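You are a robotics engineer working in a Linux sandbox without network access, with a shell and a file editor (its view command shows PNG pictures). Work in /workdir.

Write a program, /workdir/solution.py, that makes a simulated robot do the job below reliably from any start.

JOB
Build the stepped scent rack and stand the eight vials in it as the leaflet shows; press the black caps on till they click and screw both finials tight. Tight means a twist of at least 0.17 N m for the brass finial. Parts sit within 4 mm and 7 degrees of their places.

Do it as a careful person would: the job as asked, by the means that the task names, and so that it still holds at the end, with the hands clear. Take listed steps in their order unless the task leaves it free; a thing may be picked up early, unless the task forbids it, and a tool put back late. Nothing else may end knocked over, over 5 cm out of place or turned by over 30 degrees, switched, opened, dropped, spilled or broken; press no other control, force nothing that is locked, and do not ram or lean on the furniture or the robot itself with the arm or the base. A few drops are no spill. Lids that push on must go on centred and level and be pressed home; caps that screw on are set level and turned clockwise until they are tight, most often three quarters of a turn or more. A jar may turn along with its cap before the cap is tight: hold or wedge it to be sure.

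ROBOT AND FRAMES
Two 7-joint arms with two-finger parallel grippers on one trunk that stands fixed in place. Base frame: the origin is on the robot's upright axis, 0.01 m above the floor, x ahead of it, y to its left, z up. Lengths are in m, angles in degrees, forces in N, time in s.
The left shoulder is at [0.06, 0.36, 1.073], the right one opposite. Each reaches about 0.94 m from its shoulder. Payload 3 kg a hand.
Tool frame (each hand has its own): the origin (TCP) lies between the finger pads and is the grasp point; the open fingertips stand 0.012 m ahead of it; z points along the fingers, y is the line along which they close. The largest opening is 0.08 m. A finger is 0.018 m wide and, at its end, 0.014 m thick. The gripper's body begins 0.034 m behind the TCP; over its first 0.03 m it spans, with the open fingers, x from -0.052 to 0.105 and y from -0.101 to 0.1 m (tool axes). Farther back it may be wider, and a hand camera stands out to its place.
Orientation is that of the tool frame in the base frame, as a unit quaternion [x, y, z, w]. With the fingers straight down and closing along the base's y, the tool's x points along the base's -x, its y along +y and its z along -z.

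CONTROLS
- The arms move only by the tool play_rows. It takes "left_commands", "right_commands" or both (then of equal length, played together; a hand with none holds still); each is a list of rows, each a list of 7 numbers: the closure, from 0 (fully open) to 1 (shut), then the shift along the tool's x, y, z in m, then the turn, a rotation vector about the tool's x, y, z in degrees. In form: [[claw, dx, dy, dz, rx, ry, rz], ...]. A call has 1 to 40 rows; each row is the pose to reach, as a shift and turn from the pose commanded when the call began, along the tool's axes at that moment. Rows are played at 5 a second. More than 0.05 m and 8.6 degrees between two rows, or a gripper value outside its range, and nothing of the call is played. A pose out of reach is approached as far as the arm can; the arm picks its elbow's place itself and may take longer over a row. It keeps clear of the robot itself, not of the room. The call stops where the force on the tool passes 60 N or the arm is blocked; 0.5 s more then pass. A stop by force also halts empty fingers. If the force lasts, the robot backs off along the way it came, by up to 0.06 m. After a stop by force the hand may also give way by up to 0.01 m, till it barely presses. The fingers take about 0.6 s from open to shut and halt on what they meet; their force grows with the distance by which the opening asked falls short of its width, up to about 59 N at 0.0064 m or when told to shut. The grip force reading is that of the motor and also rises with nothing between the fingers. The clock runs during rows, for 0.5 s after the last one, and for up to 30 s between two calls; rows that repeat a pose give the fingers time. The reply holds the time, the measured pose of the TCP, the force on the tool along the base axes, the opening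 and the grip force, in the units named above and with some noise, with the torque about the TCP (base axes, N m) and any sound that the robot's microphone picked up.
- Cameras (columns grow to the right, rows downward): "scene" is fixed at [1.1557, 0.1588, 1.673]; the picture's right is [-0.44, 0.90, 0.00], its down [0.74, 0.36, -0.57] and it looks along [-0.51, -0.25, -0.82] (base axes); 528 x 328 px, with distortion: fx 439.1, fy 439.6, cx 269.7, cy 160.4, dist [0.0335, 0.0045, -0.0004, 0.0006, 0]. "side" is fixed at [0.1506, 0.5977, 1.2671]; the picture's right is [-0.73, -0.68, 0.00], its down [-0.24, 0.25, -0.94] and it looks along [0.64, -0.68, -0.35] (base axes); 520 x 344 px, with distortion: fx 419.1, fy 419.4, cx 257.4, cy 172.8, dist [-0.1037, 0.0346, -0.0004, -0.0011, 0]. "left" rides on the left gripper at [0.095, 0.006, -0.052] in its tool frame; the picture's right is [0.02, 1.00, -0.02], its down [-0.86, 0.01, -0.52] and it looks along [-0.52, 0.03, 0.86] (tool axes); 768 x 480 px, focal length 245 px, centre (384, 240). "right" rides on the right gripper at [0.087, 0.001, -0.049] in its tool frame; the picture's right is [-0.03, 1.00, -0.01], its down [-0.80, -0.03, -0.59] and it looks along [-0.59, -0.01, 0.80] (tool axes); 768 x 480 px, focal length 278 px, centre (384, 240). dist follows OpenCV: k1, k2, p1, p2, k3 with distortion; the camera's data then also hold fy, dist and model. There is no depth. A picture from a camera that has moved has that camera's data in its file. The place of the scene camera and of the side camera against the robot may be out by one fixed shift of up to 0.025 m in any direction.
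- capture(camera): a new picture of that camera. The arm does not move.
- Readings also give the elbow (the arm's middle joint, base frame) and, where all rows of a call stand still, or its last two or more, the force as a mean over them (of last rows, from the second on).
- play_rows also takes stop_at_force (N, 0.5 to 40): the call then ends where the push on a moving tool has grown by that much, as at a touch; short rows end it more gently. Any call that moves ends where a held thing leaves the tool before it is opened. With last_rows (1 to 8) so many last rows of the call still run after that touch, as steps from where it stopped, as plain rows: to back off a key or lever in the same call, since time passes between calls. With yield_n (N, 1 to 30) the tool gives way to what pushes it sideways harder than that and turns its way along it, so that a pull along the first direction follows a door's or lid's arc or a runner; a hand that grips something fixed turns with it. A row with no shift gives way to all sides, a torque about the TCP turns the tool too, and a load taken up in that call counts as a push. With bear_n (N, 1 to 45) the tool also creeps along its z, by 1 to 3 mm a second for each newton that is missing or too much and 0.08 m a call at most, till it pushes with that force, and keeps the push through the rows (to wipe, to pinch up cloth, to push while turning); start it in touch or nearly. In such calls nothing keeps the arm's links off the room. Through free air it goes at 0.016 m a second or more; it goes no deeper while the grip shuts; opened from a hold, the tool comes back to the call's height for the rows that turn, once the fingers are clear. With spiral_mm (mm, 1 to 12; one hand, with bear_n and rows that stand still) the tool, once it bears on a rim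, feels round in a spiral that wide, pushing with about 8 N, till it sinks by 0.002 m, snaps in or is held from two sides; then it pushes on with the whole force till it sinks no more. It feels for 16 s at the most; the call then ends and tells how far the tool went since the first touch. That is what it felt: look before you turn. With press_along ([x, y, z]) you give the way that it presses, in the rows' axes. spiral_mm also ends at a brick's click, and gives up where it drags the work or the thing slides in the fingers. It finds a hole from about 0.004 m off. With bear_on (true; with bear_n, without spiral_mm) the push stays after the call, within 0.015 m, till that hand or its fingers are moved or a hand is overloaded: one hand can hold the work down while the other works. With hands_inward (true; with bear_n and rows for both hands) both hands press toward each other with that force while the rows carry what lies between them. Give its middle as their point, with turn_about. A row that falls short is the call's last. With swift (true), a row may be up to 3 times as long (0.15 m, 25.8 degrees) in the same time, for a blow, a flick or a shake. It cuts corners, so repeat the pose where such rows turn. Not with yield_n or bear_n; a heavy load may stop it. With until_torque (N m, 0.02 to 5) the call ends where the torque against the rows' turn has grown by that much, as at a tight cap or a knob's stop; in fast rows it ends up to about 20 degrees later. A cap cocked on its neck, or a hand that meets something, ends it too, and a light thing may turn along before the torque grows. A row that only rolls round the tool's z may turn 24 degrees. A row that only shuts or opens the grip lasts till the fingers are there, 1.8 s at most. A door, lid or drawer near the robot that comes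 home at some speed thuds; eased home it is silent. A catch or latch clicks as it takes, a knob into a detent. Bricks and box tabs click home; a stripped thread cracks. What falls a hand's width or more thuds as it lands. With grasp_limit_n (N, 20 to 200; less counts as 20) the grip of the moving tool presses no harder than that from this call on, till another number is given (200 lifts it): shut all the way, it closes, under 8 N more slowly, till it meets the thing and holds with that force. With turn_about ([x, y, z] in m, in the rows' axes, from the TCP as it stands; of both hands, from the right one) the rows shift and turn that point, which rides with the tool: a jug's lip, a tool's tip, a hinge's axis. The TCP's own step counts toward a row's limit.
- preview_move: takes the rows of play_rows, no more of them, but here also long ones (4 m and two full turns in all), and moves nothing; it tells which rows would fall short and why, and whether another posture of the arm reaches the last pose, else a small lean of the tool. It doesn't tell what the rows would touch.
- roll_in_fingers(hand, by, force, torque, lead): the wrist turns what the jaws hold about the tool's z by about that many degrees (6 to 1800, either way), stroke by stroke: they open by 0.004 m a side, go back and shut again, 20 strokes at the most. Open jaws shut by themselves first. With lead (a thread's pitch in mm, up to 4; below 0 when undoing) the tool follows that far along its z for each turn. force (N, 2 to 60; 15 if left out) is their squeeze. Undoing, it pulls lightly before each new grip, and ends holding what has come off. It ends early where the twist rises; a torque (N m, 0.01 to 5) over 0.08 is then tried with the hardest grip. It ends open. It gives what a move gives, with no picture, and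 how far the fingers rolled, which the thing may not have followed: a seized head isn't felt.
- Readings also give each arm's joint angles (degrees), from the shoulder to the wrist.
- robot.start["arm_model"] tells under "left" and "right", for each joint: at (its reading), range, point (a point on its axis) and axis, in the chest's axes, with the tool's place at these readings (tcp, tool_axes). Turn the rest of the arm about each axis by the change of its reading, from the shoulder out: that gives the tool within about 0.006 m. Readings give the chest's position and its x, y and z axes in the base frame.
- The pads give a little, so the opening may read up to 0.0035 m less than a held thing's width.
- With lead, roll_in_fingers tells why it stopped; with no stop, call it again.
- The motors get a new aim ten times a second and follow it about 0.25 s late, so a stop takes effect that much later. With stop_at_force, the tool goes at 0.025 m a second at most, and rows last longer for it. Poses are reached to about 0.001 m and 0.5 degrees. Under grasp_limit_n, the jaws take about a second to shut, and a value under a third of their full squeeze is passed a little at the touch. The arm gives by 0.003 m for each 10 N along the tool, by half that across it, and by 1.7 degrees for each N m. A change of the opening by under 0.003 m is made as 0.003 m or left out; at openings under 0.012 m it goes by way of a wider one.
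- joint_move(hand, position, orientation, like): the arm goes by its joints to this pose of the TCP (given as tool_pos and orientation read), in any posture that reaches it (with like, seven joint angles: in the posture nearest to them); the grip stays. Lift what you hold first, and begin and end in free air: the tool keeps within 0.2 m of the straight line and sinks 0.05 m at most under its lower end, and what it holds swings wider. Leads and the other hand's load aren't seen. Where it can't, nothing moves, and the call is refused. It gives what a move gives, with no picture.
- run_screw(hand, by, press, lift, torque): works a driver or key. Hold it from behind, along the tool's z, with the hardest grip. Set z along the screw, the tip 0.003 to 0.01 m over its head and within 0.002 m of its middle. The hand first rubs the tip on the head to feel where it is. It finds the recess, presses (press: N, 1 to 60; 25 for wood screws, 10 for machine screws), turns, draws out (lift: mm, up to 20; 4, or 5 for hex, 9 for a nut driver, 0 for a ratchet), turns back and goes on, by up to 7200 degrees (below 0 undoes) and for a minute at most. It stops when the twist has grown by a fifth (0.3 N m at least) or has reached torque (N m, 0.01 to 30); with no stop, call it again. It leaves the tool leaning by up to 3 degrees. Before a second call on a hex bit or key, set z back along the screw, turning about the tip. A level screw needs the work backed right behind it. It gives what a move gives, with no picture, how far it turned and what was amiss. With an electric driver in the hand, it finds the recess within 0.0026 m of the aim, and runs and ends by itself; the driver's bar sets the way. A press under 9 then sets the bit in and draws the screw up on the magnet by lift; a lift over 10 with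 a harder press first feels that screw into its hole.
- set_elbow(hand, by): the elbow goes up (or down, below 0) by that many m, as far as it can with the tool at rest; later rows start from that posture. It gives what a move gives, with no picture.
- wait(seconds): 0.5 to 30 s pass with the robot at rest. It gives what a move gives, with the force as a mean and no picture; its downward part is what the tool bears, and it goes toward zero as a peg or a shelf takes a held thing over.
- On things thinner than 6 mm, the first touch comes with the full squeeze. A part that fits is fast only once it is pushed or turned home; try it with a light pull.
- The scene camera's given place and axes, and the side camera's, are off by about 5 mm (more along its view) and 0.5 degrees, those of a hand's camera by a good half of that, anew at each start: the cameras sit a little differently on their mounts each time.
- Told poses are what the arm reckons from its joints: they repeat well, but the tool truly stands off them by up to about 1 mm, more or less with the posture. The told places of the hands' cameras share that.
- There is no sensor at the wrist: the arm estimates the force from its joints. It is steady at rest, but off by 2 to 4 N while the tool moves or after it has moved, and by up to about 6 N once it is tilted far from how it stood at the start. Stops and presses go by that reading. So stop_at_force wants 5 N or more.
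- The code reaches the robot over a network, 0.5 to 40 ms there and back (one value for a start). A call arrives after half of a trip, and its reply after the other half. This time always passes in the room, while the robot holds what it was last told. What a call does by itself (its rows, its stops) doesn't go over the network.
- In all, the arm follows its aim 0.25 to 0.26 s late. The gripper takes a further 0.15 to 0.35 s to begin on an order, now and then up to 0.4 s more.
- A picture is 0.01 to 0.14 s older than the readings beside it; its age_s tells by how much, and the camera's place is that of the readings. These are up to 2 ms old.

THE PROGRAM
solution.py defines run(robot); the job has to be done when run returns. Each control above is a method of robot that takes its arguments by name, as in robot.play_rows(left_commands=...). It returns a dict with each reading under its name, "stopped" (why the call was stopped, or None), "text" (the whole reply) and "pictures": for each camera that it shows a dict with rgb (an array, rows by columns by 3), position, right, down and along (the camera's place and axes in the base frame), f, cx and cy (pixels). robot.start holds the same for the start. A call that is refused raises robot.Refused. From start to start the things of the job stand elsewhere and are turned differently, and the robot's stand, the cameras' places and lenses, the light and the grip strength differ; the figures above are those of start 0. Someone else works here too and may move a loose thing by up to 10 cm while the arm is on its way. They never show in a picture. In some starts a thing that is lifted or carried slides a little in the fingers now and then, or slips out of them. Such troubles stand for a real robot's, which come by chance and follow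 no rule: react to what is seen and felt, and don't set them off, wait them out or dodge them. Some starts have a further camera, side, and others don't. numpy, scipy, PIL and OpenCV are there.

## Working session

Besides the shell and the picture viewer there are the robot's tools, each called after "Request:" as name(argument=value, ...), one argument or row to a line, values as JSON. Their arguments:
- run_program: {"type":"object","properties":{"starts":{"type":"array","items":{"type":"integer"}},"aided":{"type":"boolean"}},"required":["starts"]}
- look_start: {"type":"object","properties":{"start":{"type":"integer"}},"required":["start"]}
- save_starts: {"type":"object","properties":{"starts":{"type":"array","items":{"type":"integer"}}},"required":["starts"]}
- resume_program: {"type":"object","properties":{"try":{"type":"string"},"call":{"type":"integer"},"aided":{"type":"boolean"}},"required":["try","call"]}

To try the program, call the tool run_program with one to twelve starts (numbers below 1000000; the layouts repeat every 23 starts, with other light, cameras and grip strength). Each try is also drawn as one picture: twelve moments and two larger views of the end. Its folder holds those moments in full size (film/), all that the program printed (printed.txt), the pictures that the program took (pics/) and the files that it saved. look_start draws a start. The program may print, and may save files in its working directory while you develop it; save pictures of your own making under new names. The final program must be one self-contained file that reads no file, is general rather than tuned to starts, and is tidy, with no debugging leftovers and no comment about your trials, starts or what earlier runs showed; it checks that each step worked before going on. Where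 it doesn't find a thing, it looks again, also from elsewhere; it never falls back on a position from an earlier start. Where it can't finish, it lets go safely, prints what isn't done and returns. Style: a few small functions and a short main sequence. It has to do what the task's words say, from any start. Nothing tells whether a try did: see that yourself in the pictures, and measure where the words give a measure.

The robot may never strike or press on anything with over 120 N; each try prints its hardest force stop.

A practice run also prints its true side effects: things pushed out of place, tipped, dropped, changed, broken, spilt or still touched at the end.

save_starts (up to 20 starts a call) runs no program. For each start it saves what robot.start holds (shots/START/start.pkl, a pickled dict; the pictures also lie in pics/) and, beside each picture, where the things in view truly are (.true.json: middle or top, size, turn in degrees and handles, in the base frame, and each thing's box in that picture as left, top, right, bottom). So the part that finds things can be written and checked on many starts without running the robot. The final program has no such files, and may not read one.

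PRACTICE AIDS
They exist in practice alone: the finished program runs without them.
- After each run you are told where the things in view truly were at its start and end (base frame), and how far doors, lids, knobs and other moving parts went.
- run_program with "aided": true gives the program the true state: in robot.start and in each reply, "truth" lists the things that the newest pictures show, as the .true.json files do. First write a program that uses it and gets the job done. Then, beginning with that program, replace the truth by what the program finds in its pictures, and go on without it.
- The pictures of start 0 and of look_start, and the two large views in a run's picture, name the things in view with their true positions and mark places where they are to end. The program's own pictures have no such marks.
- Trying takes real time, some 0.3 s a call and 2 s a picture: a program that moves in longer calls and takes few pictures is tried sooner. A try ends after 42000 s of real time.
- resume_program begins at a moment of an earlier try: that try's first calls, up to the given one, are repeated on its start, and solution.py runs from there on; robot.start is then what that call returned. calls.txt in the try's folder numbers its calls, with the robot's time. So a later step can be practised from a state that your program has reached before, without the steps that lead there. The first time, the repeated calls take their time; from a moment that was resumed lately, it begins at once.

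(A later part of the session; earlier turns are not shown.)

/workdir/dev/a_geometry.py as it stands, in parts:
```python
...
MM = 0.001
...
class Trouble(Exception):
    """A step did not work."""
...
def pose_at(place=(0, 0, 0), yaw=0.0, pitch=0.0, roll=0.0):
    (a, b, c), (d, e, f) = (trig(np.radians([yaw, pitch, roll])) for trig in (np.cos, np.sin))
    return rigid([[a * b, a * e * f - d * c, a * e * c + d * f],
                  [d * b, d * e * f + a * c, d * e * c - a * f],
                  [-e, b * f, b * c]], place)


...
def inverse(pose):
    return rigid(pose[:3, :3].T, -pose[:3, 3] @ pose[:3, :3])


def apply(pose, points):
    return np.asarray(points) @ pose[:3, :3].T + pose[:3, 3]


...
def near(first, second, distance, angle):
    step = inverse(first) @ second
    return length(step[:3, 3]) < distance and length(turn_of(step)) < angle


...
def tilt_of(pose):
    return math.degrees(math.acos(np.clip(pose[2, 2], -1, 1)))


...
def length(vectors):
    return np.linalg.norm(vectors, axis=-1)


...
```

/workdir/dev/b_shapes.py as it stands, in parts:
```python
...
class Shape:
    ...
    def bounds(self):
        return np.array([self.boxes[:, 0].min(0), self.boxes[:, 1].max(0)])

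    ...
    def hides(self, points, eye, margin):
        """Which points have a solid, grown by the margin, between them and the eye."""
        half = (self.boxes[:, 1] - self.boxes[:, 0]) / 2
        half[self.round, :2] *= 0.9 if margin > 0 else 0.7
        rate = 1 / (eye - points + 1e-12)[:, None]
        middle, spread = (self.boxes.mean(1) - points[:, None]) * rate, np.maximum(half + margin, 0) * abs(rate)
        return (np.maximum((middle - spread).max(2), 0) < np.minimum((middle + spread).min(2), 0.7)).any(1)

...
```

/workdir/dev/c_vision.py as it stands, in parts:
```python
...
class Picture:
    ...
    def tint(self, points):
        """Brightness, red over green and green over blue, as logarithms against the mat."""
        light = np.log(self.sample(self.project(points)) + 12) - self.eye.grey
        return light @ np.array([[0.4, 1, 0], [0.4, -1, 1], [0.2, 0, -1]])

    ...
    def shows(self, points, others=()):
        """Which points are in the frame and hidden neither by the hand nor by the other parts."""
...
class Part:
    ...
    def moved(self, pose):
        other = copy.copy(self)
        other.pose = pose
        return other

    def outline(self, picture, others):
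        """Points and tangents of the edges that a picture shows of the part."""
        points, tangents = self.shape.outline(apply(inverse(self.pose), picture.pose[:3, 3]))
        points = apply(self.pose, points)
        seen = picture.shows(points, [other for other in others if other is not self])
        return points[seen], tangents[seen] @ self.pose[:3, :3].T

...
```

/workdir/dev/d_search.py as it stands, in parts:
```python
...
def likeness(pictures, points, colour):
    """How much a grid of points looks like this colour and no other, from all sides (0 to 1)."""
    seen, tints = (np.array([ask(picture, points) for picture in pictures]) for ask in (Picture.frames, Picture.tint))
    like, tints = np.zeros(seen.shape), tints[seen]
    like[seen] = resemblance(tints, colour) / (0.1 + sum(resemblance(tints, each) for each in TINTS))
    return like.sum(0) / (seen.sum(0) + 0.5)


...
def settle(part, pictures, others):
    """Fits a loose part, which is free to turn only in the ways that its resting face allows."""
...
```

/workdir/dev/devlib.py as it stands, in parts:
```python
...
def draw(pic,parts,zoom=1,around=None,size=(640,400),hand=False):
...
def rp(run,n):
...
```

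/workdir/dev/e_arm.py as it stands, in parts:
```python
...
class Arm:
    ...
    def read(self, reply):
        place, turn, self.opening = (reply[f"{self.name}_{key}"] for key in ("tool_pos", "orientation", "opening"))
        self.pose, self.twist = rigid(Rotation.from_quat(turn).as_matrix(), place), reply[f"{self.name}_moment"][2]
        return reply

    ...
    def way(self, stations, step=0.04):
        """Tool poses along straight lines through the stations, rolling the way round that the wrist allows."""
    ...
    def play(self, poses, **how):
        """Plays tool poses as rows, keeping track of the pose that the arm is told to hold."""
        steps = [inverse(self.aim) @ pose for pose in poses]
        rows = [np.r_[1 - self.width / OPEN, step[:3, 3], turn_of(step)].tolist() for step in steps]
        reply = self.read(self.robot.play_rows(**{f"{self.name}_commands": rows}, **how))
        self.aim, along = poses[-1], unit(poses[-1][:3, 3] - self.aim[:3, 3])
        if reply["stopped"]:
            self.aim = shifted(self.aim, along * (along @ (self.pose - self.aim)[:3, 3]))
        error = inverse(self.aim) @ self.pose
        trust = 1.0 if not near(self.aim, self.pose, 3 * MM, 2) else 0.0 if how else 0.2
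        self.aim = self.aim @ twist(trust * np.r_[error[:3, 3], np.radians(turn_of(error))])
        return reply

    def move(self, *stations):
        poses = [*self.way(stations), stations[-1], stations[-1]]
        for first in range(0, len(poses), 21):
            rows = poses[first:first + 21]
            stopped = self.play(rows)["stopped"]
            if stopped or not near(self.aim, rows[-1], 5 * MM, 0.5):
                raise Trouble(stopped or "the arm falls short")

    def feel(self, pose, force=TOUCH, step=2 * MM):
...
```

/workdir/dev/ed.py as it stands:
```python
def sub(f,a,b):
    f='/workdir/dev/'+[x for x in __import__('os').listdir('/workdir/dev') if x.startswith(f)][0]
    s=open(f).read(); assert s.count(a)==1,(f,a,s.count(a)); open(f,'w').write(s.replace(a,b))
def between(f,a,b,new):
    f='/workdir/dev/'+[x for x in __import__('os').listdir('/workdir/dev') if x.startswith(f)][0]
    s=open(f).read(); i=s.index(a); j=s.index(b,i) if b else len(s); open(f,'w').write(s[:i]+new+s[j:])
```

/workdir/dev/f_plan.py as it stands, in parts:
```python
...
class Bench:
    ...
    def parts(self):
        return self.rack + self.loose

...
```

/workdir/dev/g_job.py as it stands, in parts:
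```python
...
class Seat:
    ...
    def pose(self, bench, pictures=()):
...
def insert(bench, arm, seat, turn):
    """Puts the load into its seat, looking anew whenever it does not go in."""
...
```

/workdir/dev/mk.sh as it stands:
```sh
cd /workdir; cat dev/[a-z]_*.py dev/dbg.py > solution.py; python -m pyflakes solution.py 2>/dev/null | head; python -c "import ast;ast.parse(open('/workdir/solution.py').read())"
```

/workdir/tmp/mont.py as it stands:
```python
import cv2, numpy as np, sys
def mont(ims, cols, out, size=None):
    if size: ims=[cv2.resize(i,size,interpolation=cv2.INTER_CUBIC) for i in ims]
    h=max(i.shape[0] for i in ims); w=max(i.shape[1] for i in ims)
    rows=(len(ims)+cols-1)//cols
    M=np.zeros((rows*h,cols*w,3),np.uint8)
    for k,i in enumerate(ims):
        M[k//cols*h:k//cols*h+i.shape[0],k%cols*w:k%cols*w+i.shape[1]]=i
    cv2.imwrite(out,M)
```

```bash
cd /workdir; cat dev/ed.py dev/log.py dev/devlib.py; python - <<'E'
import sys; sys.path.insert(0,'dev')
from ed import *
sub('e_','''            rows = poses[first:first + 21]
            stopped = self.play(rows)["stopped"]
            if stopped or not near(self.aim, rows[-1], 5 * MM, 0.5):
                raise Trouble(stopped or "the arm falls short")
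''','''            stopped = self.play([*self.way([poses[first]], 0.048), *poses[first + 1:first + 21]])["stopped"]
            if stopped:
                raise Trouble(stopped)
        if not near(self.pose, stations[-1], 8 * MM, 4):
            raise Trouble("the arm falls short")
''')
sub('e_','''        reply = self.read(self.robot.play_rows(**{f"{self.name}_commands": rows}, **how))
''','''        try:
            reply = self.read(self.robot.play_rows(**{f"{self.name}_commands": rows}, **how))
        except self.robot.Refused as refusal:
            raise Trouble(str(refusal)) from None
''')
E
bash dev/mk.sh
```

```text
def sub(f,a,b):
    f='/workdir/dev/'+[x for x in __import__('os').listdir('/workdir/dev') if x.startswith(f)][0]
    s=open(f).read(); assert s.count(a)==1,(f,a,s.count(a)); open(f,'w').write(s.replace(a,b))
def between(f,a,b,new):
    f='/workdir/dev/'+[x for x in __import__('os').listdir('/workdir/dev') if x.startswith(f)][0]
    s=open(f).read(); i=s.index(a); j=s.index(b,i) if b else len(s); open(f,'w').write(s[:i]+new+s[j:])
"compact log of runs: python dev/log.py 017 [start]"
import sys,glob,re
for d in sorted(glob.glob(f'/workdir/runs/{sys.argv[1]}_start'+(sys.argv[2] if len(sys.argv)>2 else '*'))):
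    out='\n### '+d.split('/')[-1]; hop=0
    for l in open(d+'/printed.txt'):
        l=l.rstrip(); w=l.split()
        if not w or w==['end']: continue
        if not re.match(r'\d+/\d+$',w[0]): out+='\n'+l[:200]; continue
        t=w[1]; rest=re.sub(r'\s+',' ',' '.join(w[2:])).replace('[ ','[').replace(' ]',']')
        m=re.search(r' (\d\.\d\d) ',l); sup=float(m.group(1)) if m else 1
        m=re.search(r'd\[(.*?)\] r\[(.*?)\]',l); dd=[abs(float(x)) for x in m.group(1).split()] if m else [0]; rr=[abs(float(x)) for x in m.group(2).split()][:2] if m else [0]
        short=rest[rest.find('0.'):] if m else rest
        if t=='==': out+=' |'+w[0]+' '+w[-1][:3].upper()
        elif t=='found':
            if sup<.62 or int(w[-1])>4: out+=' found(%s)'%rest
        elif t=='plan':
            if 'RELAY' in l or int(re.search(r'(\d+)\[w',l).group(1))>6: out+=' '+rest
        elif t=='settled':
            if sup<.68 or max(dd)>3: out+=' set(%s)'%short
        elif t in('held','rack','mouth'):
            if sup<.5 or max(dd)>1.6: out+=' %s(%s)'%(t,short if t!='rack' else sup)
        elif t=='placed':
            if sup<.58 or max(dd)>1.5 or max(rr)>3: out+=' placed(%s)'%short
        elif t=='lower':
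            if w[2]!='0': out+=' h%s:%s'%(w[2],rest.split(']')[0].split()[-1])
            if 'heard' in l: out+=' '+re.search(r'heard: \w+',l).group(0)
        elif t=='grip':
            if abs(float(w[2])-float(w[3])+1)>1.3: out+=' grip(%s)'%rest
        elif t=='press':
            out+=' p'+w[2]+''.join(re.findall(r'heard: (\w+)',l))
        elif t=='twist': out+=' tw(%s)'%' '.join(w[2:5])+('' if 'torque' in l else rest)
        else: out+=' %s@%s(%s)'%(t,w[0],short[:130])
    print(out)
import glob,pickle,sys,json,os,time
sys.path.insert(0,'/workdir/tmp')
from mont import mont
for f in sorted(glob.glob('/workdir/dev/[a-z]_*.py')): exec(compile(open(f).read(),f,'exec'))
np.set_printoptions(precision=4,suppress=True,linewidth=170)
STARTS=[1,3,4,5,7,8,9,11,14,16,19,21]
def eye_for(s,h):
    st=pickle.load(open(f'/workdir/shots/{s}/start.pkl','rb'))
    T=rigid(Rotation.from_quat(st[h+'_orientation']).as_matrix(),st[h+'_tool_pos'])
    return Eye(inverse(T)@told_pose(st['pictures'][h]))
def pics(d,names,eye):
    out=[]
    for n in names:
        p=pickle.load(open(f'/workdir/runs/{d}/{n}.pkl','rb')); out.append(Picture(p,eye,p['open']))
    return out
def survey_set(s,redo=False):
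    R=pics(f'006_start{s}','o0 o1 o2 s0 s1 s2 s3 s4'.split(),eye_for(s,'right')); L=pics(f'006_start{s}','s5 s6 s7'.split(),eye_for(s,'left'))
    f=f'/workdir/tmp/err{s}.pkl'
    if redo or not os.path.exists(f):
        calibrate(R[0].eye,R); calibrate(L[0].eye,L); pickle.dump((R[0].eye.error,L[0].eye.error),open(f,'wb'))
    R[0].eye.error,L[0].eye.error=pickle.load(open(f,'rb'))
    return R,L,pickle.load(open(f'/workdir/runs/006_start{s}/truth.pkl','rb'))
def draw(pic,parts,zoom=1,around=None,size=(640,400),hand=False):
    c=pic.centre if around is None else pic.project(np.array(around))
    A=np.array([[-zoom,0,size[0]/2+zoom*c[0]],[0,-zoom,size[1]/2+zoom*c[1]]],float)
    im=cv2.warpAffine(pic.rgb[...,::-1].copy(),A,size,flags=cv2.INTER_CUBIC)
    P=[apply(pic.tool,pic.hand.creases[:,0])] if hand else []
    for part in parts:
        p=apply(part.pose,part.shape.outline(apply(inverse(part.pose),pic.pose[:3,3]))[0]); P.append(p[pic.shows(p,[o for o in parts if o is not part])])
    for p in P:
        for u in pic.project(p)@A[:,:2].T+A[:,2]:
            if abs(u).max()<5000: cv2.circle(im,tuple(int(round(k*8)) for k in u),6 if zoom>1.5 else 3,(0,255,0),-1,cv2.LINE_AA,3)
    return im
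def white(P):
    P[0].eye.grey=np.log(np.percentile([p.rgb[::8,::8] for p in P[:3]],97,axis=(0,1,2))+12)-(0.78,0.83,0.84)
def truth_parts(T,sc):
    out=[]
    for k in T:
        n=k['name']; kind='side' if 'side' in n else 'vial' if 'vial' in n else 'cap' if 'cap' in n else n
        col={'side':'oak','cap':'black','vial':n.split()[0]}.get(kind,'maple')
        p=Part(kind,col,pose_at(yaw=k['yaw']+90),sc); p.pose=shifted(p.pose,k['centre']-p.middle); p.tilt=k['tilt']; out.append(p)
    return out
def load_parts(s): return [Part(*a) for a in pickle.load(open(f'/workdir/tmp/parts{s}.pkl','rb'))]
def setup(s):
    R,L,T=survey_set(s); P=R[3:]+L
    base=Part('base','walnut',*pickle.load(open(f'/workdir/tmp/base{s}.pkl','rb'))); sc=base.shape.scale
    pts=apply(base.pose,grid(np.linspace(-140,-80,8),np.linspace(-170,340,40),[0])[:,:,0]*sc*MM)
    for Q in (R,L):
        Q[0].eye.grey=np.log(12+np.median(np.concatenate([p.sample(p.project(pts))[p.frames(pts)] for p in Q]),0))
    mat=Part('mat','grey',base.at(-38.5),sc)
    g=apply(mat.pose,grid(np.arange(-.19,.17,.003),np.arange(-.44,.44,.003),[0])[:,:,0])
    g[...,2]-=0.008*(mat.gaps(g)>0.007)
    return R,L,T,P,base,sc,mat,g
def rp(run,n):
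    d=pickle.load(open(glob.glob(f'/workdir/runs/{run}*/p{n:03d}.pkl')[0] if '_' not in str(run) else f'/workdir/runs/{run}/p{n:03d}.pkl','rb'))
    e=Eye(d['eye'][0]); e.error,e.grey=d['eye'][1:]; T=d['told']
    p=Picture(dict(rgb=cv2.imdecode(d['png'],1),f=d['f'],cx=d['centre'][0]+.5,cy=d['centre'][1]+.5,right=T[:3,0],down=T[:3,1],along=T[:3,2],position=T[:3,3]),e,round(d['open'],4))
    p.d=d
    if 'parts' in d:
        p.parts=[Part(*a) for a in d['parts']]; p.rack=p.parts[:d['rack']]
        for q,h in zip(p.parts,d['held']): q.held=h
    return p
def held_cases(run,kind=None):
    "pairs of in-hand pictures with the part (nominal held pose)"
    out=[]
    for l in open(f'/workdir/runs/{run}/printed.txt'):
        w=l.split()
        if len(w)>2 and w[1]=='held' and w[2]!='again' and (kind is None or kind in l):
            n=int(w[0].split('/')[1]); P=[rp(run,n-1),rp(run,n)]
            q=[q for q in P[0].parts[P[0].d['rack']:] if q.held is not None][0]
            for v in P: v.told,v.tool=v.eye.mount,np.eye(4)
            out.append((P,q.moved(q.held)))
    return out
def look_cases(run,kind):
    out=[]; L=[l.split() for l in open(f'/workdir/runs/{run}/printed.txt')]
    for i,w in enumerate(L):
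        if len(w)>2 and w[1]=='settled' and kind in w:
            n=int(w[0].split('/')[1]); P=[rp(run,n-1),rp(run,n)]
            try: after=rp(run,n+1)
            except Exception: continue
            q=[q for q,o in zip(after.parts,P[1].parts) if abs(q.pose-o.pose).max()>0][0]
            out.append((P,q,[o for o in after.parts if o is not q]))
    return out
```

Request:
run_program(
  starts=[12,6,19,2],
)

```text
start 12: the program ran to its end; ended at 969 s after 514 calls; force stops 0; side effects: none; picture: runs/019_start12/film.png
truly, at the start (base frame, m): stepped side middle [0.695, 0.017, 0.879], turned 92.0 degrees; stepped side middle [0.693, 0.068, 0.879], turned 92.0 degrees; three well rail middle [0.684, -0.375, 0.84], turned 90.0 degrees; red essence vial middle [0.691, 0.185, 0.852], turned -120.0 degrees; green essence vial middle [0.636, 0.095, 0.852], turned 60.0 degrees; teal essence vial middle [0.67, 0.115, 0.852], turned 95.0 degrees; three well rail middle [0.738, -0.406, 0.84], turned 90.0 degrees; orange essence vial middle [0.724, 0.168, 0.852], turned -144.0 degrees; yellow essence vial middle [0.619, 0.139, 0.852], turned 140.0 degrees; blue essence vial middle [0.757, 0.106, 0.852], turned -71.0 degrees; two well rail middle [0.59, -0.397, 0.84], turned 76.0 degrees; pink essence vial middle [0.559, 0.172, 0.852], turned -24.0 degrees; purple essence vial middle [0.595, 0.096, 0.852], turned -175.0 degrees; black pin cap middle [0.556, -0.052, 0.834], turned -56.0 degrees; black pin cap middle [0.608, -0.086, 0.834], turned -174.0 degrees; black pin cap middle [0.598, -0.007, 0.834], turned 67.0 degrees
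truly, at the end (base frame, m): stepped side middle [0.702, -0.051, 0.885], turned -88.0 degrees; stepped side middle [0.708, -0.227, 0.885], turned -88.0 degrees; three well rail middle [0.706, -0.139, 0.894], turned 92.0 degrees; red essence vial middle [0.664, -0.094, 0.889], turned -122.0 degrees; green essence vial middle [0.666, -0.141, 0.889], turned 44.0 degrees; teal essence vial middle [0.667, -0.188, 0.889], turned 67.0 degrees; three well rail middle [0.666, -0.141, 0.867], turned 91.0 degrees; orange essence vial middle [0.704, -0.093, 0.917], turned -146.0 degrees; yellow essence vial middle [0.706, -0.139, 0.917], turned 128.0 degrees; blue essence vial middle [0.708, -0.186, 0.917], turned -84.0 degrees; two well rail middle [0.743, -0.137, 0.921], turned 92.0 degrees; pink essence vial middle [0.743, -0.11, 0.944], turned -37.0 degrees; purple essence vial middle [0.744, -0.164, 0.944], turned 172.0 degrees; black pin cap middle [0.669, -0.228, 0.881], turned -68.0 degrees; black pin cap middle [0.708, -0.227, 0.909], turned -157.0 degrees; black pin cap middle [0.663, -0.053, 0.881], turned 99.0 degrees
                                                                                                                                                                                                                                                                                                                                                                                                                                                                                                                                                                                                                                                                                                                                                                                                                                                                                                                                                                                                                                                                                                                                                                                                                                                                                                          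                                                                                                                                                                                                                                                                                                                                                                                                                                                                                                                                                                                                                                                                                                                                                                                                                                                                                                                                                                                                                                                                                                                                                                                                                                                                                      end

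start 6: the program ran to its end; ended at 1069 s after 614 calls; force stops 0; side effects: none; picture: runs/019_start6/film.png
truly, at the start (base frame, m): stepped side middle [0.739, -0.064, 0.881], turned 93.0 degrees; stepped side middle [0.737, -0.014, 0.881], turned 93.0 degrees; three well rail middle [0.723, -0.452, 0.842], turned 87.0 degrees; red essence vial middle [0.674, 0.115, 0.854], turned -50.0 degrees; green essence vial middle [0.63, 0.105, 0.854], turned -135.0 degrees; orange essence vial middle [0.764, 0.048, 0.854], turned 12.0 degrees; three well rail middle [0.642, -0.462, 0.842], turned 84.0 degrees; pink essence vial middle [0.596, -0.003, 0.854], turned -132.0 degrees; yellow essence vial middle [0.785, 0.076, 0.854], turned -10.0 degrees; teal essence vial middle [0.661, 0.036, 0.854], turned 43.0 degrees; two well rail middle [0.785, -0.445, 0.842], turned 80.0 degrees; purple essence vial middle [0.714, 0.108, 0.854], turned 10.0 degrees; blue essence vial middle [0.725, 0.034, 0.854], turned 111.0 degrees; black pin cap middle [0.638, -0.014, 0.836], turned -90.0 degrees; black pin cap middle [0.579, -0.077, 0.828], turned 85.0 degrees; black pin cap middle [0.652, -0.185, 0.836], turned -180.0 degrees
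truly, at the end (base frame, m): stepped side middle [0.746, -0.132, 0.886], turned -88.0 degrees; stepped side middle [0.753, -0.306, 0.886], turned -88.0 degrees; three well rail middle [0.71, -0.221, 0.868], turned 93.0 degrees; red essence vial middle [0.709, -0.175, 0.891], turned -55.0 degrees; green essence vial middle [0.71, -0.221, 0.891], turned -144.0 degrees; orange essence vial middle [0.713, -0.267, 0.891], turned -16.0 degrees; three well rail middle [0.75, -0.219, 0.896], turned 92.0 degrees; pink essence vial middle [0.749, -0.172, 0.918], turned -142.0 degrees; yellow essence vial middle [0.75, -0.219, 0.918], turned -53.0 degrees; teal essence vial middle [0.751, -0.266, 0.918], turned 16.0 degrees; two well rail middle [0.788, -0.217, 0.923], turned 93.0 degrees; purple essence vial middle [0.786, -0.19, 0.945], turned -2.0 degrees; blue essence vial middle [0.789, -0.244, 0.945], turned 95.0 degrees; black pin cap middle [0.753, -0.306, 0.91], turned -40.0 degrees; black pin cap middle [0.746, -0.132, 0.91], turned 87.0 degrees; black pin cap middle [0.707, -0.133, 0.883], turned -178.0 degrees
                                                                                                                                                                                                                                                                                                                                                                                                                                                                                                                                                                                                                                                                                                                                                                                                                                                                                                                                                                                                                                                                                                                                                                                                                                                                                                                 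                                                                                                                                                                                                                                                                                                                                                                                                                                                                                                                                                                                                                                                                                                                                                                                                                                                                                                                                                                                                                                                                                                                                                                                                                                                                               end

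start 19: the program ran to its end; ended at 933 s after 501 calls; force stops 0; side effects: none; picture: runs/019_start19/film.png
truly, at the start (base frame, m): stepped side middle [0.796, -0.203, 0.887], turned 84.0 degrees; stepped side middle [0.814, -0.14, 0.887], turned 83.0 degrees; three well rail middle [0.799, -0.58, 0.85], turned 74.0 degrees; red essence vial middle [0.681, -0.102, 0.861], turned -66.0 degrees; purple essence vial middle [0.737, -0.089, 0.861], turned -59.0 degrees; teal essence vial middle [0.761, -0.036, 0.861], turned 48.0 degrees; three well rail middle [0.648, -0.595, 0.85], turned 90.0 degrees; yellow essence vial middle [0.819, -0.074, 0.861], turned -78.0 degrees; pink essence vial middle [0.708, -0.143, 0.861], turned -88.0 degrees; blue essence vial middle [0.696, -0.011, 0.861], turned 2.0 degrees; two well rail middle [0.736, -0.575, 0.85], turned -104.0 degrees; orange essence vial middle [0.869, -0.067, 0.861], turned -113.0 degrees; green essence vial middle [0.842, -0.1, 0.861], turned 112.0 degrees; black pin cap middle [0.646, -0.168, 0.836], turned -170.0 degrees; black pin cap middle [0.652, -0.254, 0.844], turned 132.0 degrees; black pin cap middle [0.691, -0.18, 0.844], turned -59.0 degrees
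truly, at the end (base frame, m): stepped side middle [0.793, -0.269, 0.892], turned -96.0 degrees; stepped side middle [0.777, -0.435, 0.892], turned -96.0 degrees; three well rail middle [0.785, -0.352, 0.901], turned 84.0 degrees; red essence vial middle [0.753, -0.304, 0.896], turned -71.0 degrees; purple essence vial middle [0.748, -0.348, 0.896], turned -62.0 degrees; teal essence vial middle [0.744, -0.393, 0.896], turned 12.0 degrees; three well rail middle [0.748, -0.348, 0.875], turned 85.0 degrees; yellow essence vial middle [0.789, -0.308, 0.922], turned -99.0 degrees; pink essence vial middle [0.786, -0.353, 0.922], turned -99.0 degrees; blue essence vial middle [0.781, -0.397, 0.922], turned -33.0 degrees; two well rail middle [0.822, -0.356, 0.927], turned -95.0 degrees; orange essence vial middle [0.824, -0.33, 0.949], turned -148.0 degrees; green essence vial middle [0.819, -0.382, 0.949], turned 136.0 degrees; black pin cap middle [0.793, -0.269, 0.915], turned -161.0 degrees; black pin cap middle [0.74, -0.431, 0.889], turned 126.0 degrees; black pin cap middle [0.756, -0.265, 0.889], turned -140.0 degrees
                                                                                                                                                                                                                                                                                                                                                                                                                                                                                                                                                                                                                                                                                                                                                                                                                                                                                                                                                                                                                                                                                                                                                                                                                                                                                                        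                                                                                                                                                                                                                                                                                                                                                                                                                                                                                                                                                                                                                                                                                                                                                                                                                                                                                                                                                                                                                                                                                                                                                                                                                                                                                        end

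start 2: the program ran to its end; ended at 1078 s after 575 calls; force stops 0; side effects: none; picture: runs/019_start2/film.png
truly, at the start (base frame, m): stepped side middle [0.721, -0.133, 0.886], turned 88.0 degrees; stepped side middle [0.726, -0.055, 0.886], turned 86.0 degrees; three well rail middle [0.661, -0.517, 0.847], turned 90.0 degrees; red essence vial middle [0.804, 0.031, 0.859], turned 7.0 degrees; teal essence vial middle [0.746, -0.004, 0.859], turned -89.0 degrees; purple essence vial middle [0.794, -0.019, 0.859], turned 67.0 degrees; three well rail middle [0.574, -0.493, 0.847], turned 82.0 degrees; pink essence vial middle [0.68, 0.084, 0.859], turned -36.0 degrees; orange essence vial middle [0.616, 0.085, 0.859], turned -49.0 degrees; green essence vial middle [0.601, 0.037, 0.859], turned -153.0 degrees; two well rail middle [0.751, -0.506, 0.847], turned 98.0 degrees; yellow essence vial middle [0.682, -0.016, 0.859], turned 161.0 degrees; blue essence vial middle [0.603, -0.023, 0.859], turned 71.0 degrees; black pin cap middle [0.569, -0.267, 0.841], turned -175.0 degrees; black pin cap middle [0.582, -0.3, 0.841], turned -164.0 degrees; black pin cap middle [0.593, -0.116, 0.841], turned -125.0 degrees
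truly, at the end (base frame, m): stepped side middle [0.721, -0.175, 0.892], turned -94.0 degrees; stepped side middle [0.711, -0.352, 0.892], turned -94.0 degrees; three well rail middle [0.677, -0.261, 0.874], turned 87.0 degrees; red essence vial middle [0.68, -0.214, 0.896], turned -41.0 degrees; teal essence vial middle [0.678, -0.261, 0.896], turned -121.0 degrees; purple essence vial middle [0.675, -0.308, 0.896], turned 49.0 degrees; three well rail middle [0.716, -0.263, 0.901], turned 87.0 degrees; pink essence vial middle [0.718, -0.217, 0.924], turned -69.0 degrees; orange essence vial middle [0.716, -0.263, 0.924], turned -67.0 degrees; green essence vial middle [0.714, -0.31, 0.924], turned 171.0 degrees; two well rail middle [0.755, -0.266, 0.929], turned 87.0 degrees; yellow essence vial middle [0.756, -0.239, 0.951], turned 145.0 degrees; blue essence vial middle [0.753, -0.293, 0.951], turned 53.0 degrees; black pin cap middle [0.681, -0.173, 0.888], turned 166.0 degrees; black pin cap middle [0.672, -0.349, 0.888], turned -137.0 degrees; black pin cap middle [0.711, -0.352, 0.916], turned 160.0 degrees
                                                                                                                                                                                                                                                                                                                                                                                                                                                                                                                                                                                                                                                                                                                                                                                                                                                                                                                                                                                                                                                                                                                                                                                                                                                                                                           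                                                                                                                                                                                                                                                                                                                                                                                                                                                                                                                                                                                                                                                                                                                                                                                                                                                                                                                                                                                                                                                                                                                                                                                                                                                                                     end
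```

```bash
cd /workdir; python dev/log.py 019; ls runs/019_start12 | grep -v '^p[0-9]'; ls runs/019_start12/film; cp solution.py tmp/sol_019.py
```

```text
### 019_start12 found(brass finial 0.68 [542. -144.4 832.6] yaw 0.3 tilt 23) |31/13 SID |53/18 SID |73/23 RAI |91/28 RAI |109/33 CAP p12snap mouth(0.00 d[0.9 -0.2 0.1] r[0. 0. 0.]) |128/38 CAP p12snap |148/43 CAP p12snap |168/48 CAP p12snap |187/53 RAI |205/58 FIN mouth(0.00 d[0. 0. 0.] r[0. 0. 0.]) placed(0.75 d[-0.1 -0.2 4.8] r[0. 0. 15.1]) stroke@223/63(right 26 150 0) tw(2092.5 1 0.34) mouth(0.00 d[0. 0. 0.] r[0. 0. 0.]) |278/65 FIN right RELAY 8[w24/34 28/12>3/12] mouth(0.00 d[0. 0. 0.] r[0. 0. 0.]) placed(0.77 d[-0.2 0.1 5.1] r[0. 0. 14.8]) stroke@310/73(right 26 165 0) tw(2092.5 2 0.32) mouth(0.00 d[0. 0. 0.] r[0. 0. 0.]) |365/75 VIA |383/80 VIA |401/85 VIA |419/90 VIA |437/95 VIA |456/100 VIA |475/105 VIA |493/110 VIA DONE@514/115()

### 019_start19 |31/13 SID |53/18 SID |73/23 RAI |91/28 RAI |109/33 CAP p12snap |128/38 CAP p12 p20snap |148/43 CAP p12snap |167/48 CAP p12snap |186/53 RAI |204/58 FIN mouth(0.00 d[0. 0. 0.] r[0. 0. 0.]) placed(0.81 d[-0.1 -0. 5.1] r[0. 0. 15.4]) stroke@222/63(right 26 135 0) tw(2092.5 3 0.27) mouth(0.00 d[0. 0. 0.] r[0. 0. 0.]) |277/65 FIN mouth(0.00 d[0. 0. 0.] r[0. 0. 0.]) placed(0.75 d[-0.1 -1.2 4.9] r[0. 0. 15.]) stroke@295/70(right 26 150 0) tw(187.5 25 0.12) tw(1755.0 9 0.03) tw(2085.0 19 0.21) mouth(0.00 d[0. 0. 0.] r[0. 0. 0.]) |356/72 VIA |374/77 VIA |392/82 VIA |410/87 VIA |428/92 VIA |446/97 VIA |464/102 VIA |482/107 VIA slid@492/110(0.83 d[1.3 0.1 -2.9] r[0.5 -1.3 0.]) DONE@501/112()

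### 019_start2 |31/13 SID held(0.59 d[-0.5 -0.1 1.9] r[0.1 -0.7 0.1]) slid@45/16(0.81 d[-1.2 -0.1 6.1] r[0.1 -3. 0.2]) |53/18 SID |73/23 RAI |91/28 RAI |109/33 CAP p12snap |128/38 CAP p12snap mouth(0.00 d[1. -0. 0.2] r[0. 0. 0.]) |147/43 CAP p12snap |166/48 CAP p12snap |185/53 RAI slid@195/56(0.87 d[0.1 -0.1 1.3] r[0.1 2.2 0.3]) mouth(0.57 d[-2.2 -1. 0.3] r[0. 0. -0.]) |203/58 FIN sought@207/60(0.54 d[-12.1 311.4 -12.7] r[-155.4 13.1 87.2]) sought@228/70(0.66 d[0.4 0. -0.2] r[0. 0. -0.]) mouth(0.00 d[0. 0. 0.] r[0. 0. 0.]) placed(0.70 d[-0.3 -0.7 6.6] r[0. 0. 15.2]) stroke@244/73(right 26 143 0) tw(232.5 6 -0.02) tw(2040.0 16 -0.05) tw(2475.0 8 0.2) mouth(0.00 d[0. 0. 0.] r[0. 0. 0.]) |321/75 FIN sought@325/77(0.41 d[238.4 108.1 -14.3] r[0.5 21. -3.2]) sought@346/87(0.72 d[0.4 -0. -0.7] r[0. 0. 0.]) mouth(0.00 d[0. 0. 0.] r[0. 0. 0.]) placed(0.77 d[-0.5 -0.1 6.4] r[0. 0. 14.8]) stroke@362/90(right 26 158 0) tw(1402.5 12 0.0) tw(1965.0 25 0.15) tw(2475.0 18 0.37) mouth(0.00 d[0. 0. 0.] r[0. 0. 0.]) |430/92 VIA |448/97 VIA held(0.72 d[-0.1 -0.1 2.3] r[-0.2 -0.2 0.]) slid@458/100(0.76 d[-0.8 -0.2 2.6] r[-0.1 -0.3 0.]) |466/102 VIA |484/107 VIA |502/112 VIA |520/117 VIA |538/122 VIA |556/127 VIA DONE@575/132()

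### 019_start6 found(brass finial 0.55 [608.6 -310. 839.9] yaw 0.0 tilt 0) |31/13 SID |53/18 SID |73/23 RAI h1:28.4 h2:4.1 |95/28 RAI |113/33 CAP p12 p20snap mouth(0.00 d[0.8 0.2 0.1] r[0. 0. 0.]) |133/38 CAP p12 p20 p30snap |154/43 CAP set(0.60 d[2.3 -0.3 -0.8] r[0. 0. 0.]) sought@158/45(0.48 d[51.5 125. -2.8] r[-118.4 24.3 113.1]) sought@179/55(0.74 d[35.2 -68.7 -0.] r[0. 0. -0.]) p12snap |200/60 CAP p12 p20snap |220/65 RAI |238/70 FIN mouth(0.00 d[0. 0. 0.] r[0. 0. 0.]) placed(0.71 d[0.3 -0. 5.9] r[0. 0. 14.9]) stroke@256/75(right 26 143 0) tw(615.0 7 -0.05) tw(757.5 19 -0.08) tw(1087.5 19 -0.02) tw(1327.5 7 -0.01) tw(1762.5 8 0.09) tw(2032.5 11 -0.01) tw(2062.5 2 -0.02) tw(2332.5 11 0.62) mouth(0.00 d[0. 0. 0.] r[0. 0. 0.]) |359/77 FIN mouth(0.00 d[0. 0. 0.] r[0. 0. 0.]) placed(0.75 d[0.1 -0. 5.6] r[0. 0. 15.]) stroke@377/82(right 26 158 0) tw(472.5 13 0.06) tw(1260.0 5 -0.01) tw(1320.0 8 0.01) tw(1732.5 5 -0.13) tw(2220.0 15 0.0) tw(2310.0 12 0.64) mouth(0.00 d[0. 0. 0.] r[0. 0. 0.]) |469/84 VIA |487/89 VIA |505/94 VIA |523/99 VIA |541/104 VIA |559/109 VIA |577/114 VIA |595/119 VIA DONE@614/124()
calls.txt
film
film.png
pics
printed.txt
solution.py
00_0s.png
01_22s.png
02_94s.png
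03_124s.png
04_175s.png
05_223s.png
06_319s.png
07_399s.png
08_565s.png
09_699s.png
10_908s.png
11_969s.png
```

View /workdir/runs/019_start12/film.png

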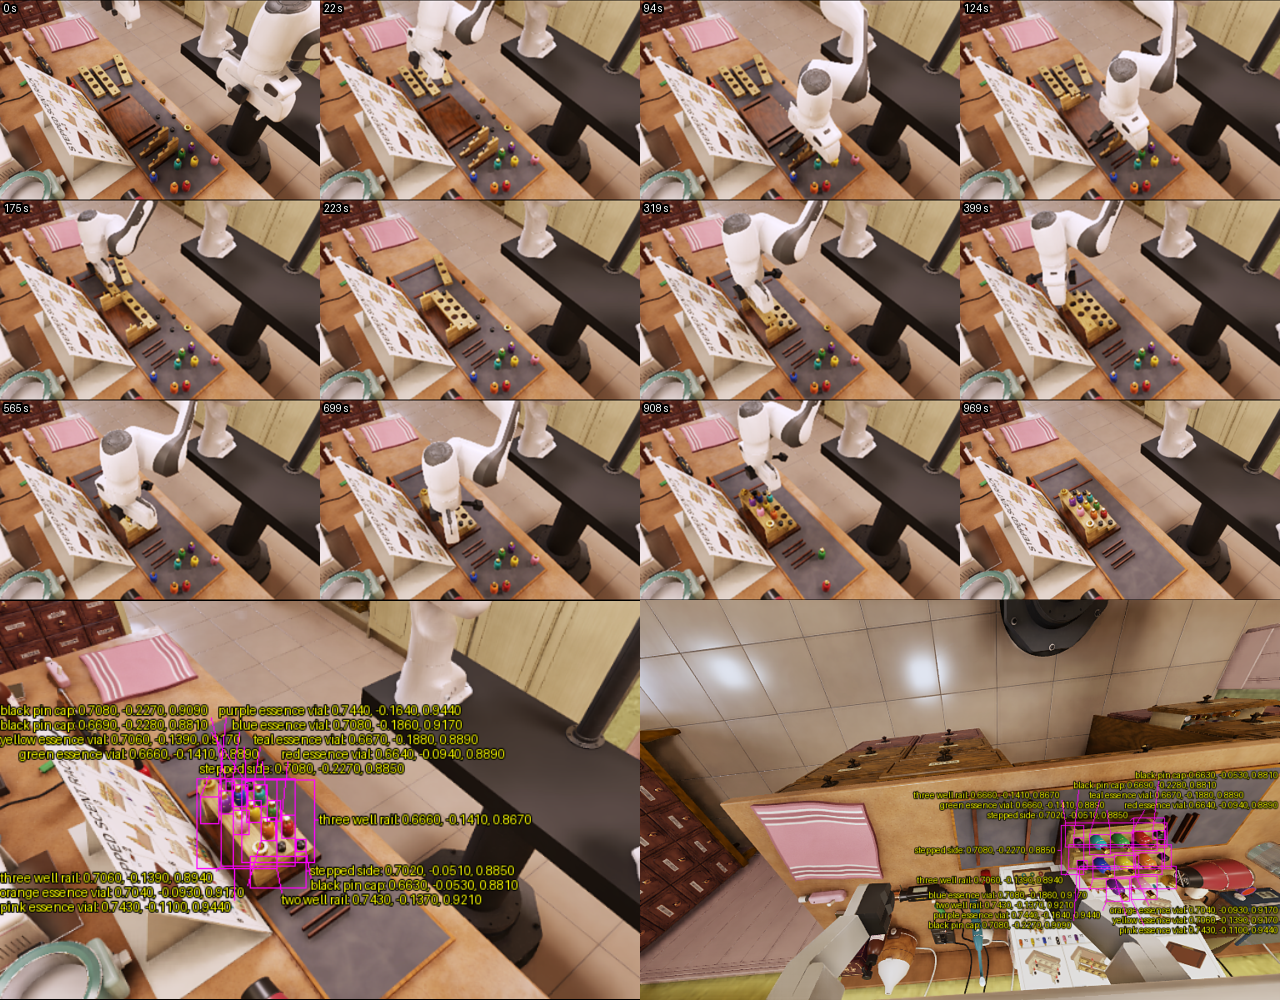

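```bash
cd /workdir; grep -n "sought\|settled brass\|TROUBLE" runs/017_start12/printed.txt | cut -c1-130 | head -20; grep -n "sought\|settled brass\|TROUBLE\|found brass" runs/017_start3/printed.txt runs/018_start3/printed.txt | cut -c1-150| head; cat tmp/mont.py; cat > dev/t26.py <<'E'
exec(open('/workdir/dev/devlib.py').read())
ims=[]
for run,ns in (('019_start2',(59,60)),('019_start2',(76,77)),('019_start6',(44,45))):
    P=[rp(run,n) for n in ns]
    loose=P[0].parts[P[0].d['rack']:]
    q=min(loose,key=lambda q:length((q.middle-(P[0].tool+P[1].tool)[:3,3]/2)[:2]))
    pts=apply(q.pose,q.shape.skin)[None]
    print(q.name,likeness(P,pts,q.colour).mean(),np.percentile(P[0].tint(pts)[0],(20,50,80),axis=0).round(2).tolist())
    for p in P: ims.append(draw(p,[q],3 if q.kind!='cap' else 1,q.middle,(400,300)))
cv2.imwrite('/workdir/tmp/v1.png',np.vstack([np.hstack(ims[0::2]),np.hstack(ims[1::2])]))
E
python dev/t26.py
```

```text
140:236/69 settled brass finial 0.75 d[ 0.5  0.1 -0.2] r[0. 0. 0.]
161:314/77 settled brass finial 0.83 d[-0.3 -0.1  0.7] r[0.4 1.3 0. ]
164:321/78 TROUBLE brass finial: stopped in row 4 (right hand): the held thing left the tool; the commanded pose is now the measur
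167:327/80 settled brass finial 0.15 d[  5.    1.6 -10.1] r[ -5.6 -14.2  -0.4]
168:327/80 sought brass finial 0.47 d[  76.9 -269.5    7.3] r[ 46.9  63.6 -93.8]
169:348/90 sought brass finial 0.45 d[  77.9 -272.4    6.6] r[-12.2   1.    2.8]
170:371/100 sought brass finial 0.50 d[  79.6 -274.3    6.9] r[-1.6 21.3  1. ]
171:371/100 TROUBLE brass finial: it is not seen
174:377/102 settled brass finial 0.12 d[ 6.5 -5.3 13.2] r[ 23.2 -37.7  -0.3]
175:377/102 sought brass finial 0.49 d[  77.4 -269.6    6.2] r[ 47.5  91.1 -73.3]
176:398/112 sought brass finial 0.44 d[  77.8 -272.4    6.5] r[-11.9   1.    2. ]
177:421/122 sought brass finial 0.51 d[  82.1 -273.2    7. ] r[-3.7 41.4 -1. ]
178:421/122 TROUBLE brass finial: it is not seen
181:427/124 settled brass finial 0.13 d[ 0.8 -0.7 -7.8] r[-2.4 21.2 -3.2]
182:427/124 sought brass finial 0.51 d[  85.2 -278.     3.3] r[ 23.4  93.1 -49.2]
183:448/134 sought brass finial 0.45 d[  78.6 -273.1    5.2] r[-10.9  -0.3   2.5]
184:471/144 sought brass finial 0.48 d[  78.7 -273.9    8.8] r[-1.7 21.3 -0. ]
185:471/144 TROUBLE brass finial: it is not seen
188:477/146 settled brass finial 0.15 d[11.3 -1.4 11.4] r[ 13.8 -15.7   0.5]
189:477/146 sought brass finial 0.50 d[  84.5 -278.9    3. ] r[ 22.9  92.9 -48.3]
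runs/017_start3/printed.txt:18:31/13 found brass finial 0.70 [605.6  32.6 849. ] yaw 0.0 tilt 0
runs/017_start3/printed.txt:19:31/13 found brass finial 0.41 [ 566.7 -264.   842.8] yaw -0.1 tilt 0
runs/017_start3/printed.txt:146:243/69 settled brass finial 0.43 d[ 0.6  0.1 -2.2] r[ 5.7 25.1 -1.5]
runs/017_start3/printed.txt:147:243/69 sought brass finial 0.48 d[-2.5 -3.6 -7.9] r[ 81.2  49.6 -92.4]
runs/017_start3/printed.txt:148:264/79 sought brass finial 0.45 d[ 0.3 -0.  -0.1] r[0.  0.  0.2]
runs/017_start3/printed.txt:149:287/89 sought brass finial 0.49 d[ 0.2 -0.1  0.9] r[0.  0.  0.1]
runs/017_start3/printed.txt:150:287/89 TROUBLE brass finial: it is not seen
runs/017_start3/printed.txt:153:293/91 settled brass finial 0.32 d[6.2 0.6 0.4] r[-25.1 -17.4   2.3]
runs/017_start3/printed.txt:154:293/91 sought brass finial 0.47 d[-1.9 -3.9 -8.6] r[ 82.   44.6 -98.3]
runs/017_start3/printed.txt:155:314/101 sought brass finial 0.43 d[0.3 0.1 0.1] r[ 0.   0.  -0.3]
import cv2, numpy as np, sys
def mont(ims, cols, out, size=None):
    if size: ims=[cv2.resize(i,size,interpolation=cv2.INTER_CUBIC) for i in ims]
    h=max(i.shape[0] for i in ims); w=max(i.shape[1] for i in ims)
    rows=(len(ims)+cols-1)//cols
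    M=np.zeros((rows*h,cols*w,3),np.uint8)
    for k,i in enumerate(ims):
        M[k//cols*h:k//cols*h+i.shape[0],k%cols*w:k%cols*w+i.shape[1]]=i
    cv2.imwrite(out,M)
brass finial 0.08613476318664474 [[-0.41, 0.05, 0.59], [-0.02, 0.28, 1.28], [0.41, 0.53, 1.66]]
brass finial 0.0962184922104566 [[-0.52, 0.09, 0.71], [-0.13, 0.28, 1.18], [0.28, 0.42, 1.49]]
black cap 0.24008029323018207 [[-1.01, -0.02, 0.03], [-0.58, 0.0, 0.09], [-0.23, 0.03, 0.13]]grep: runs/018_start3/printed.txt: No such file or directory
```

View /workdir/tmp/v1.png

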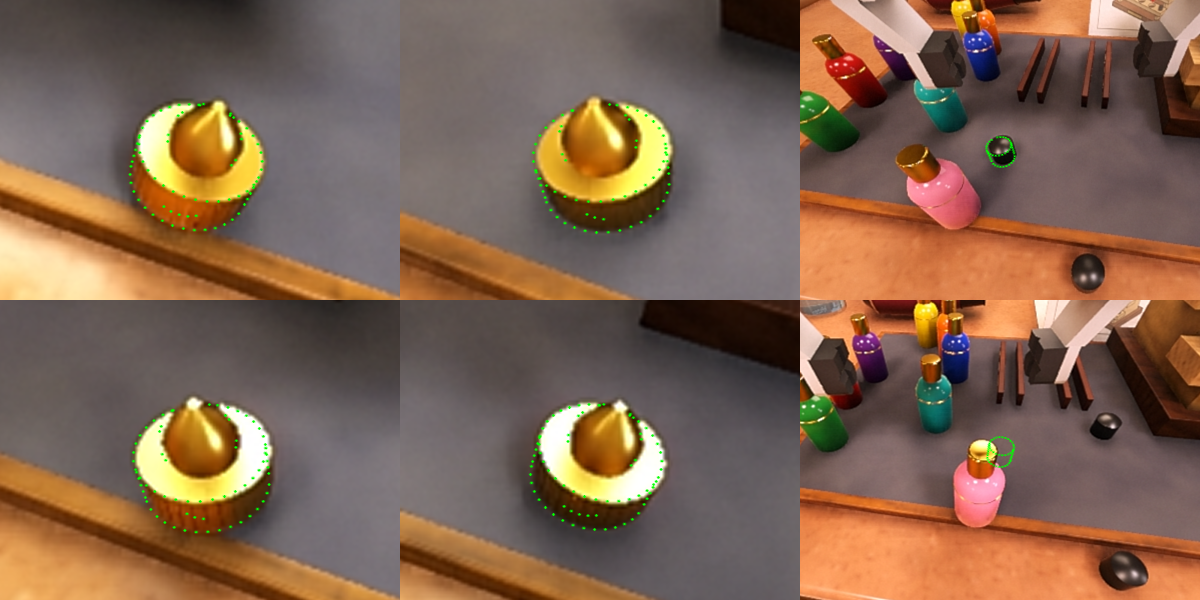

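```bash
cd /workdir; grep "found black\|settled black" runs/019_start6/printed.txt; python - <<'E'
import sys; sys.path.insert(0,'dev')
from ed import *
between('b_','    def hides(','    def outline(','''    def hides(self, points, eye, margin):
        """Which points have a solid, grown by the margin, between them and the eye."""
        half = np.maximum((self.boxes[:, 1] - self.boxes[:, 0]) / 2 + margin, 0)
        ray, offset = (eye - points + 1e-12)[:, None], self.boxes.mean(1) - points[:, None]
        middle, spread, flat = offset / ray, half / abs(ray), length(ray[..., :2])
        closest = (offset * ray)[..., :2].sum(2) / flat ** 2
        chord = np.sqrt(np.maximum(half[:, 0] ** 2 - length(offset[..., :2]) ** 2 + (closest * flat) ** 2, 0)) / flat
        middle[:, self.round, :2], spread[:, self.round, :2] = closest[:, self.round, None], chord[:, self.round, None]
        return (np.maximum((middle - spread).max(2), 0) < np.minimum((middle + spread).min(2), 0.7)).any(1)

''')
E
cat > dev/t26.py <<'E'
exec(open('/workdir/dev/devlib.py').read())
ims=[]; out=[]
for run,ns,guess in (('017_start12',range(81,91),None),('017_start3',(68,69),(0.565,-.268,.835))):
    P=[rp(run,n) for n in ns]
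    loose=[q for q in P[0].parts[P[0].d['rack']:] if q.kind=='finial']
    if guess is None: q=loose[0]; guess=q.middle+(.078,-.2724,.0066)
    else: q=min(loose,key=lambda q:length(q.middle-guess))
    P=sorted([p for p in P if p.shows(np.array([guess]),p.rack)[0]],key=lambda p:length(p.pose[:3,3]-guess))[:3]
    res=[]
    for tilt in (90,125,150):
      for yaw in range(0,360,30):
        t=q.moved(pose_at(guess,yaw,tilt)@pose_at(-q.shape.bounds.mean(0))); s=settle(t,P,P[0].rack); res.append((round(s,2),tilt,yaw,round(tilt_of(t.pose)),t))
    res.sort(key=lambda r:-r[0]); print([r[:4] for r in res[:7]]); t=res[0][4]; out.append(t.pose)
    print((apply(inverse(P[0].d['mat'])@t.pose,t.shape.skin)[:,2]).min())
    for p in (P+P)[:3]: ims.append(draw(p,[t],25*length(p.pose[:3,3]-guess),t.middle,(400,300)))
pickle.dump(out,open('/workdir/tmp/lying.pkl','wb'))
mont(ims,3,'/workdir/tmp/v1.png')
E
python dev/t26.py
```

```text
31/13 found black cap 0.80 [578.1 -76.5 827.7] yaw -0.0 tilt 0
31/13 found black cap 0.78 [637.8 -13.4 835.8] yaw -0.0 tilt 0
31/13 found black cap 0.63 [ 612.2 -257.9  834.8] yaw -0.0 tilt 0
31/13 found black cap 0.69 [ 651.7 -184.3  835.2] yaw -0.0 tilt 0
117/35 settled black cap 0.91 d[ 1.  -0.8  1.1] r[0. 0. 0.]
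137/40 settled black cap 0.89 d[ 1.4 -1.1  0.5] r[ 0.  0. -0.]
158/45 settled black cap 0.60 d[ 2.3 -0.3 -0.8] r[0. 0. 0.]
185/57 settled black cap 0.88 d[ 1.6 -1.4 -0.2] r[ 0.  0. -0.]
204/62 settled black cap 0.80 d[ 0.7 -1.3  1. ] r[0. 0. 0.]
[(0.75, 150, 0, 129), (0.74, 125, 0, 129), (0.74, 125, 30, 129), (0.74, 150, 30, 129), (0.7, 90, 210, 52), (0.56, 90, 270, 60), (0.54, 150, 60, 171)]
-0.0017364903240502383
[(0.71, 125, 210, 127), (0.7, 125, 180, 127), (0.7, 150, 210, 128), (0.5, 90, 240, 82), (0.49, 150, 90, 122), (0.48, 90, 270, 80), (0.47, 90, 300, 79)]
-0.009959804887952117
```

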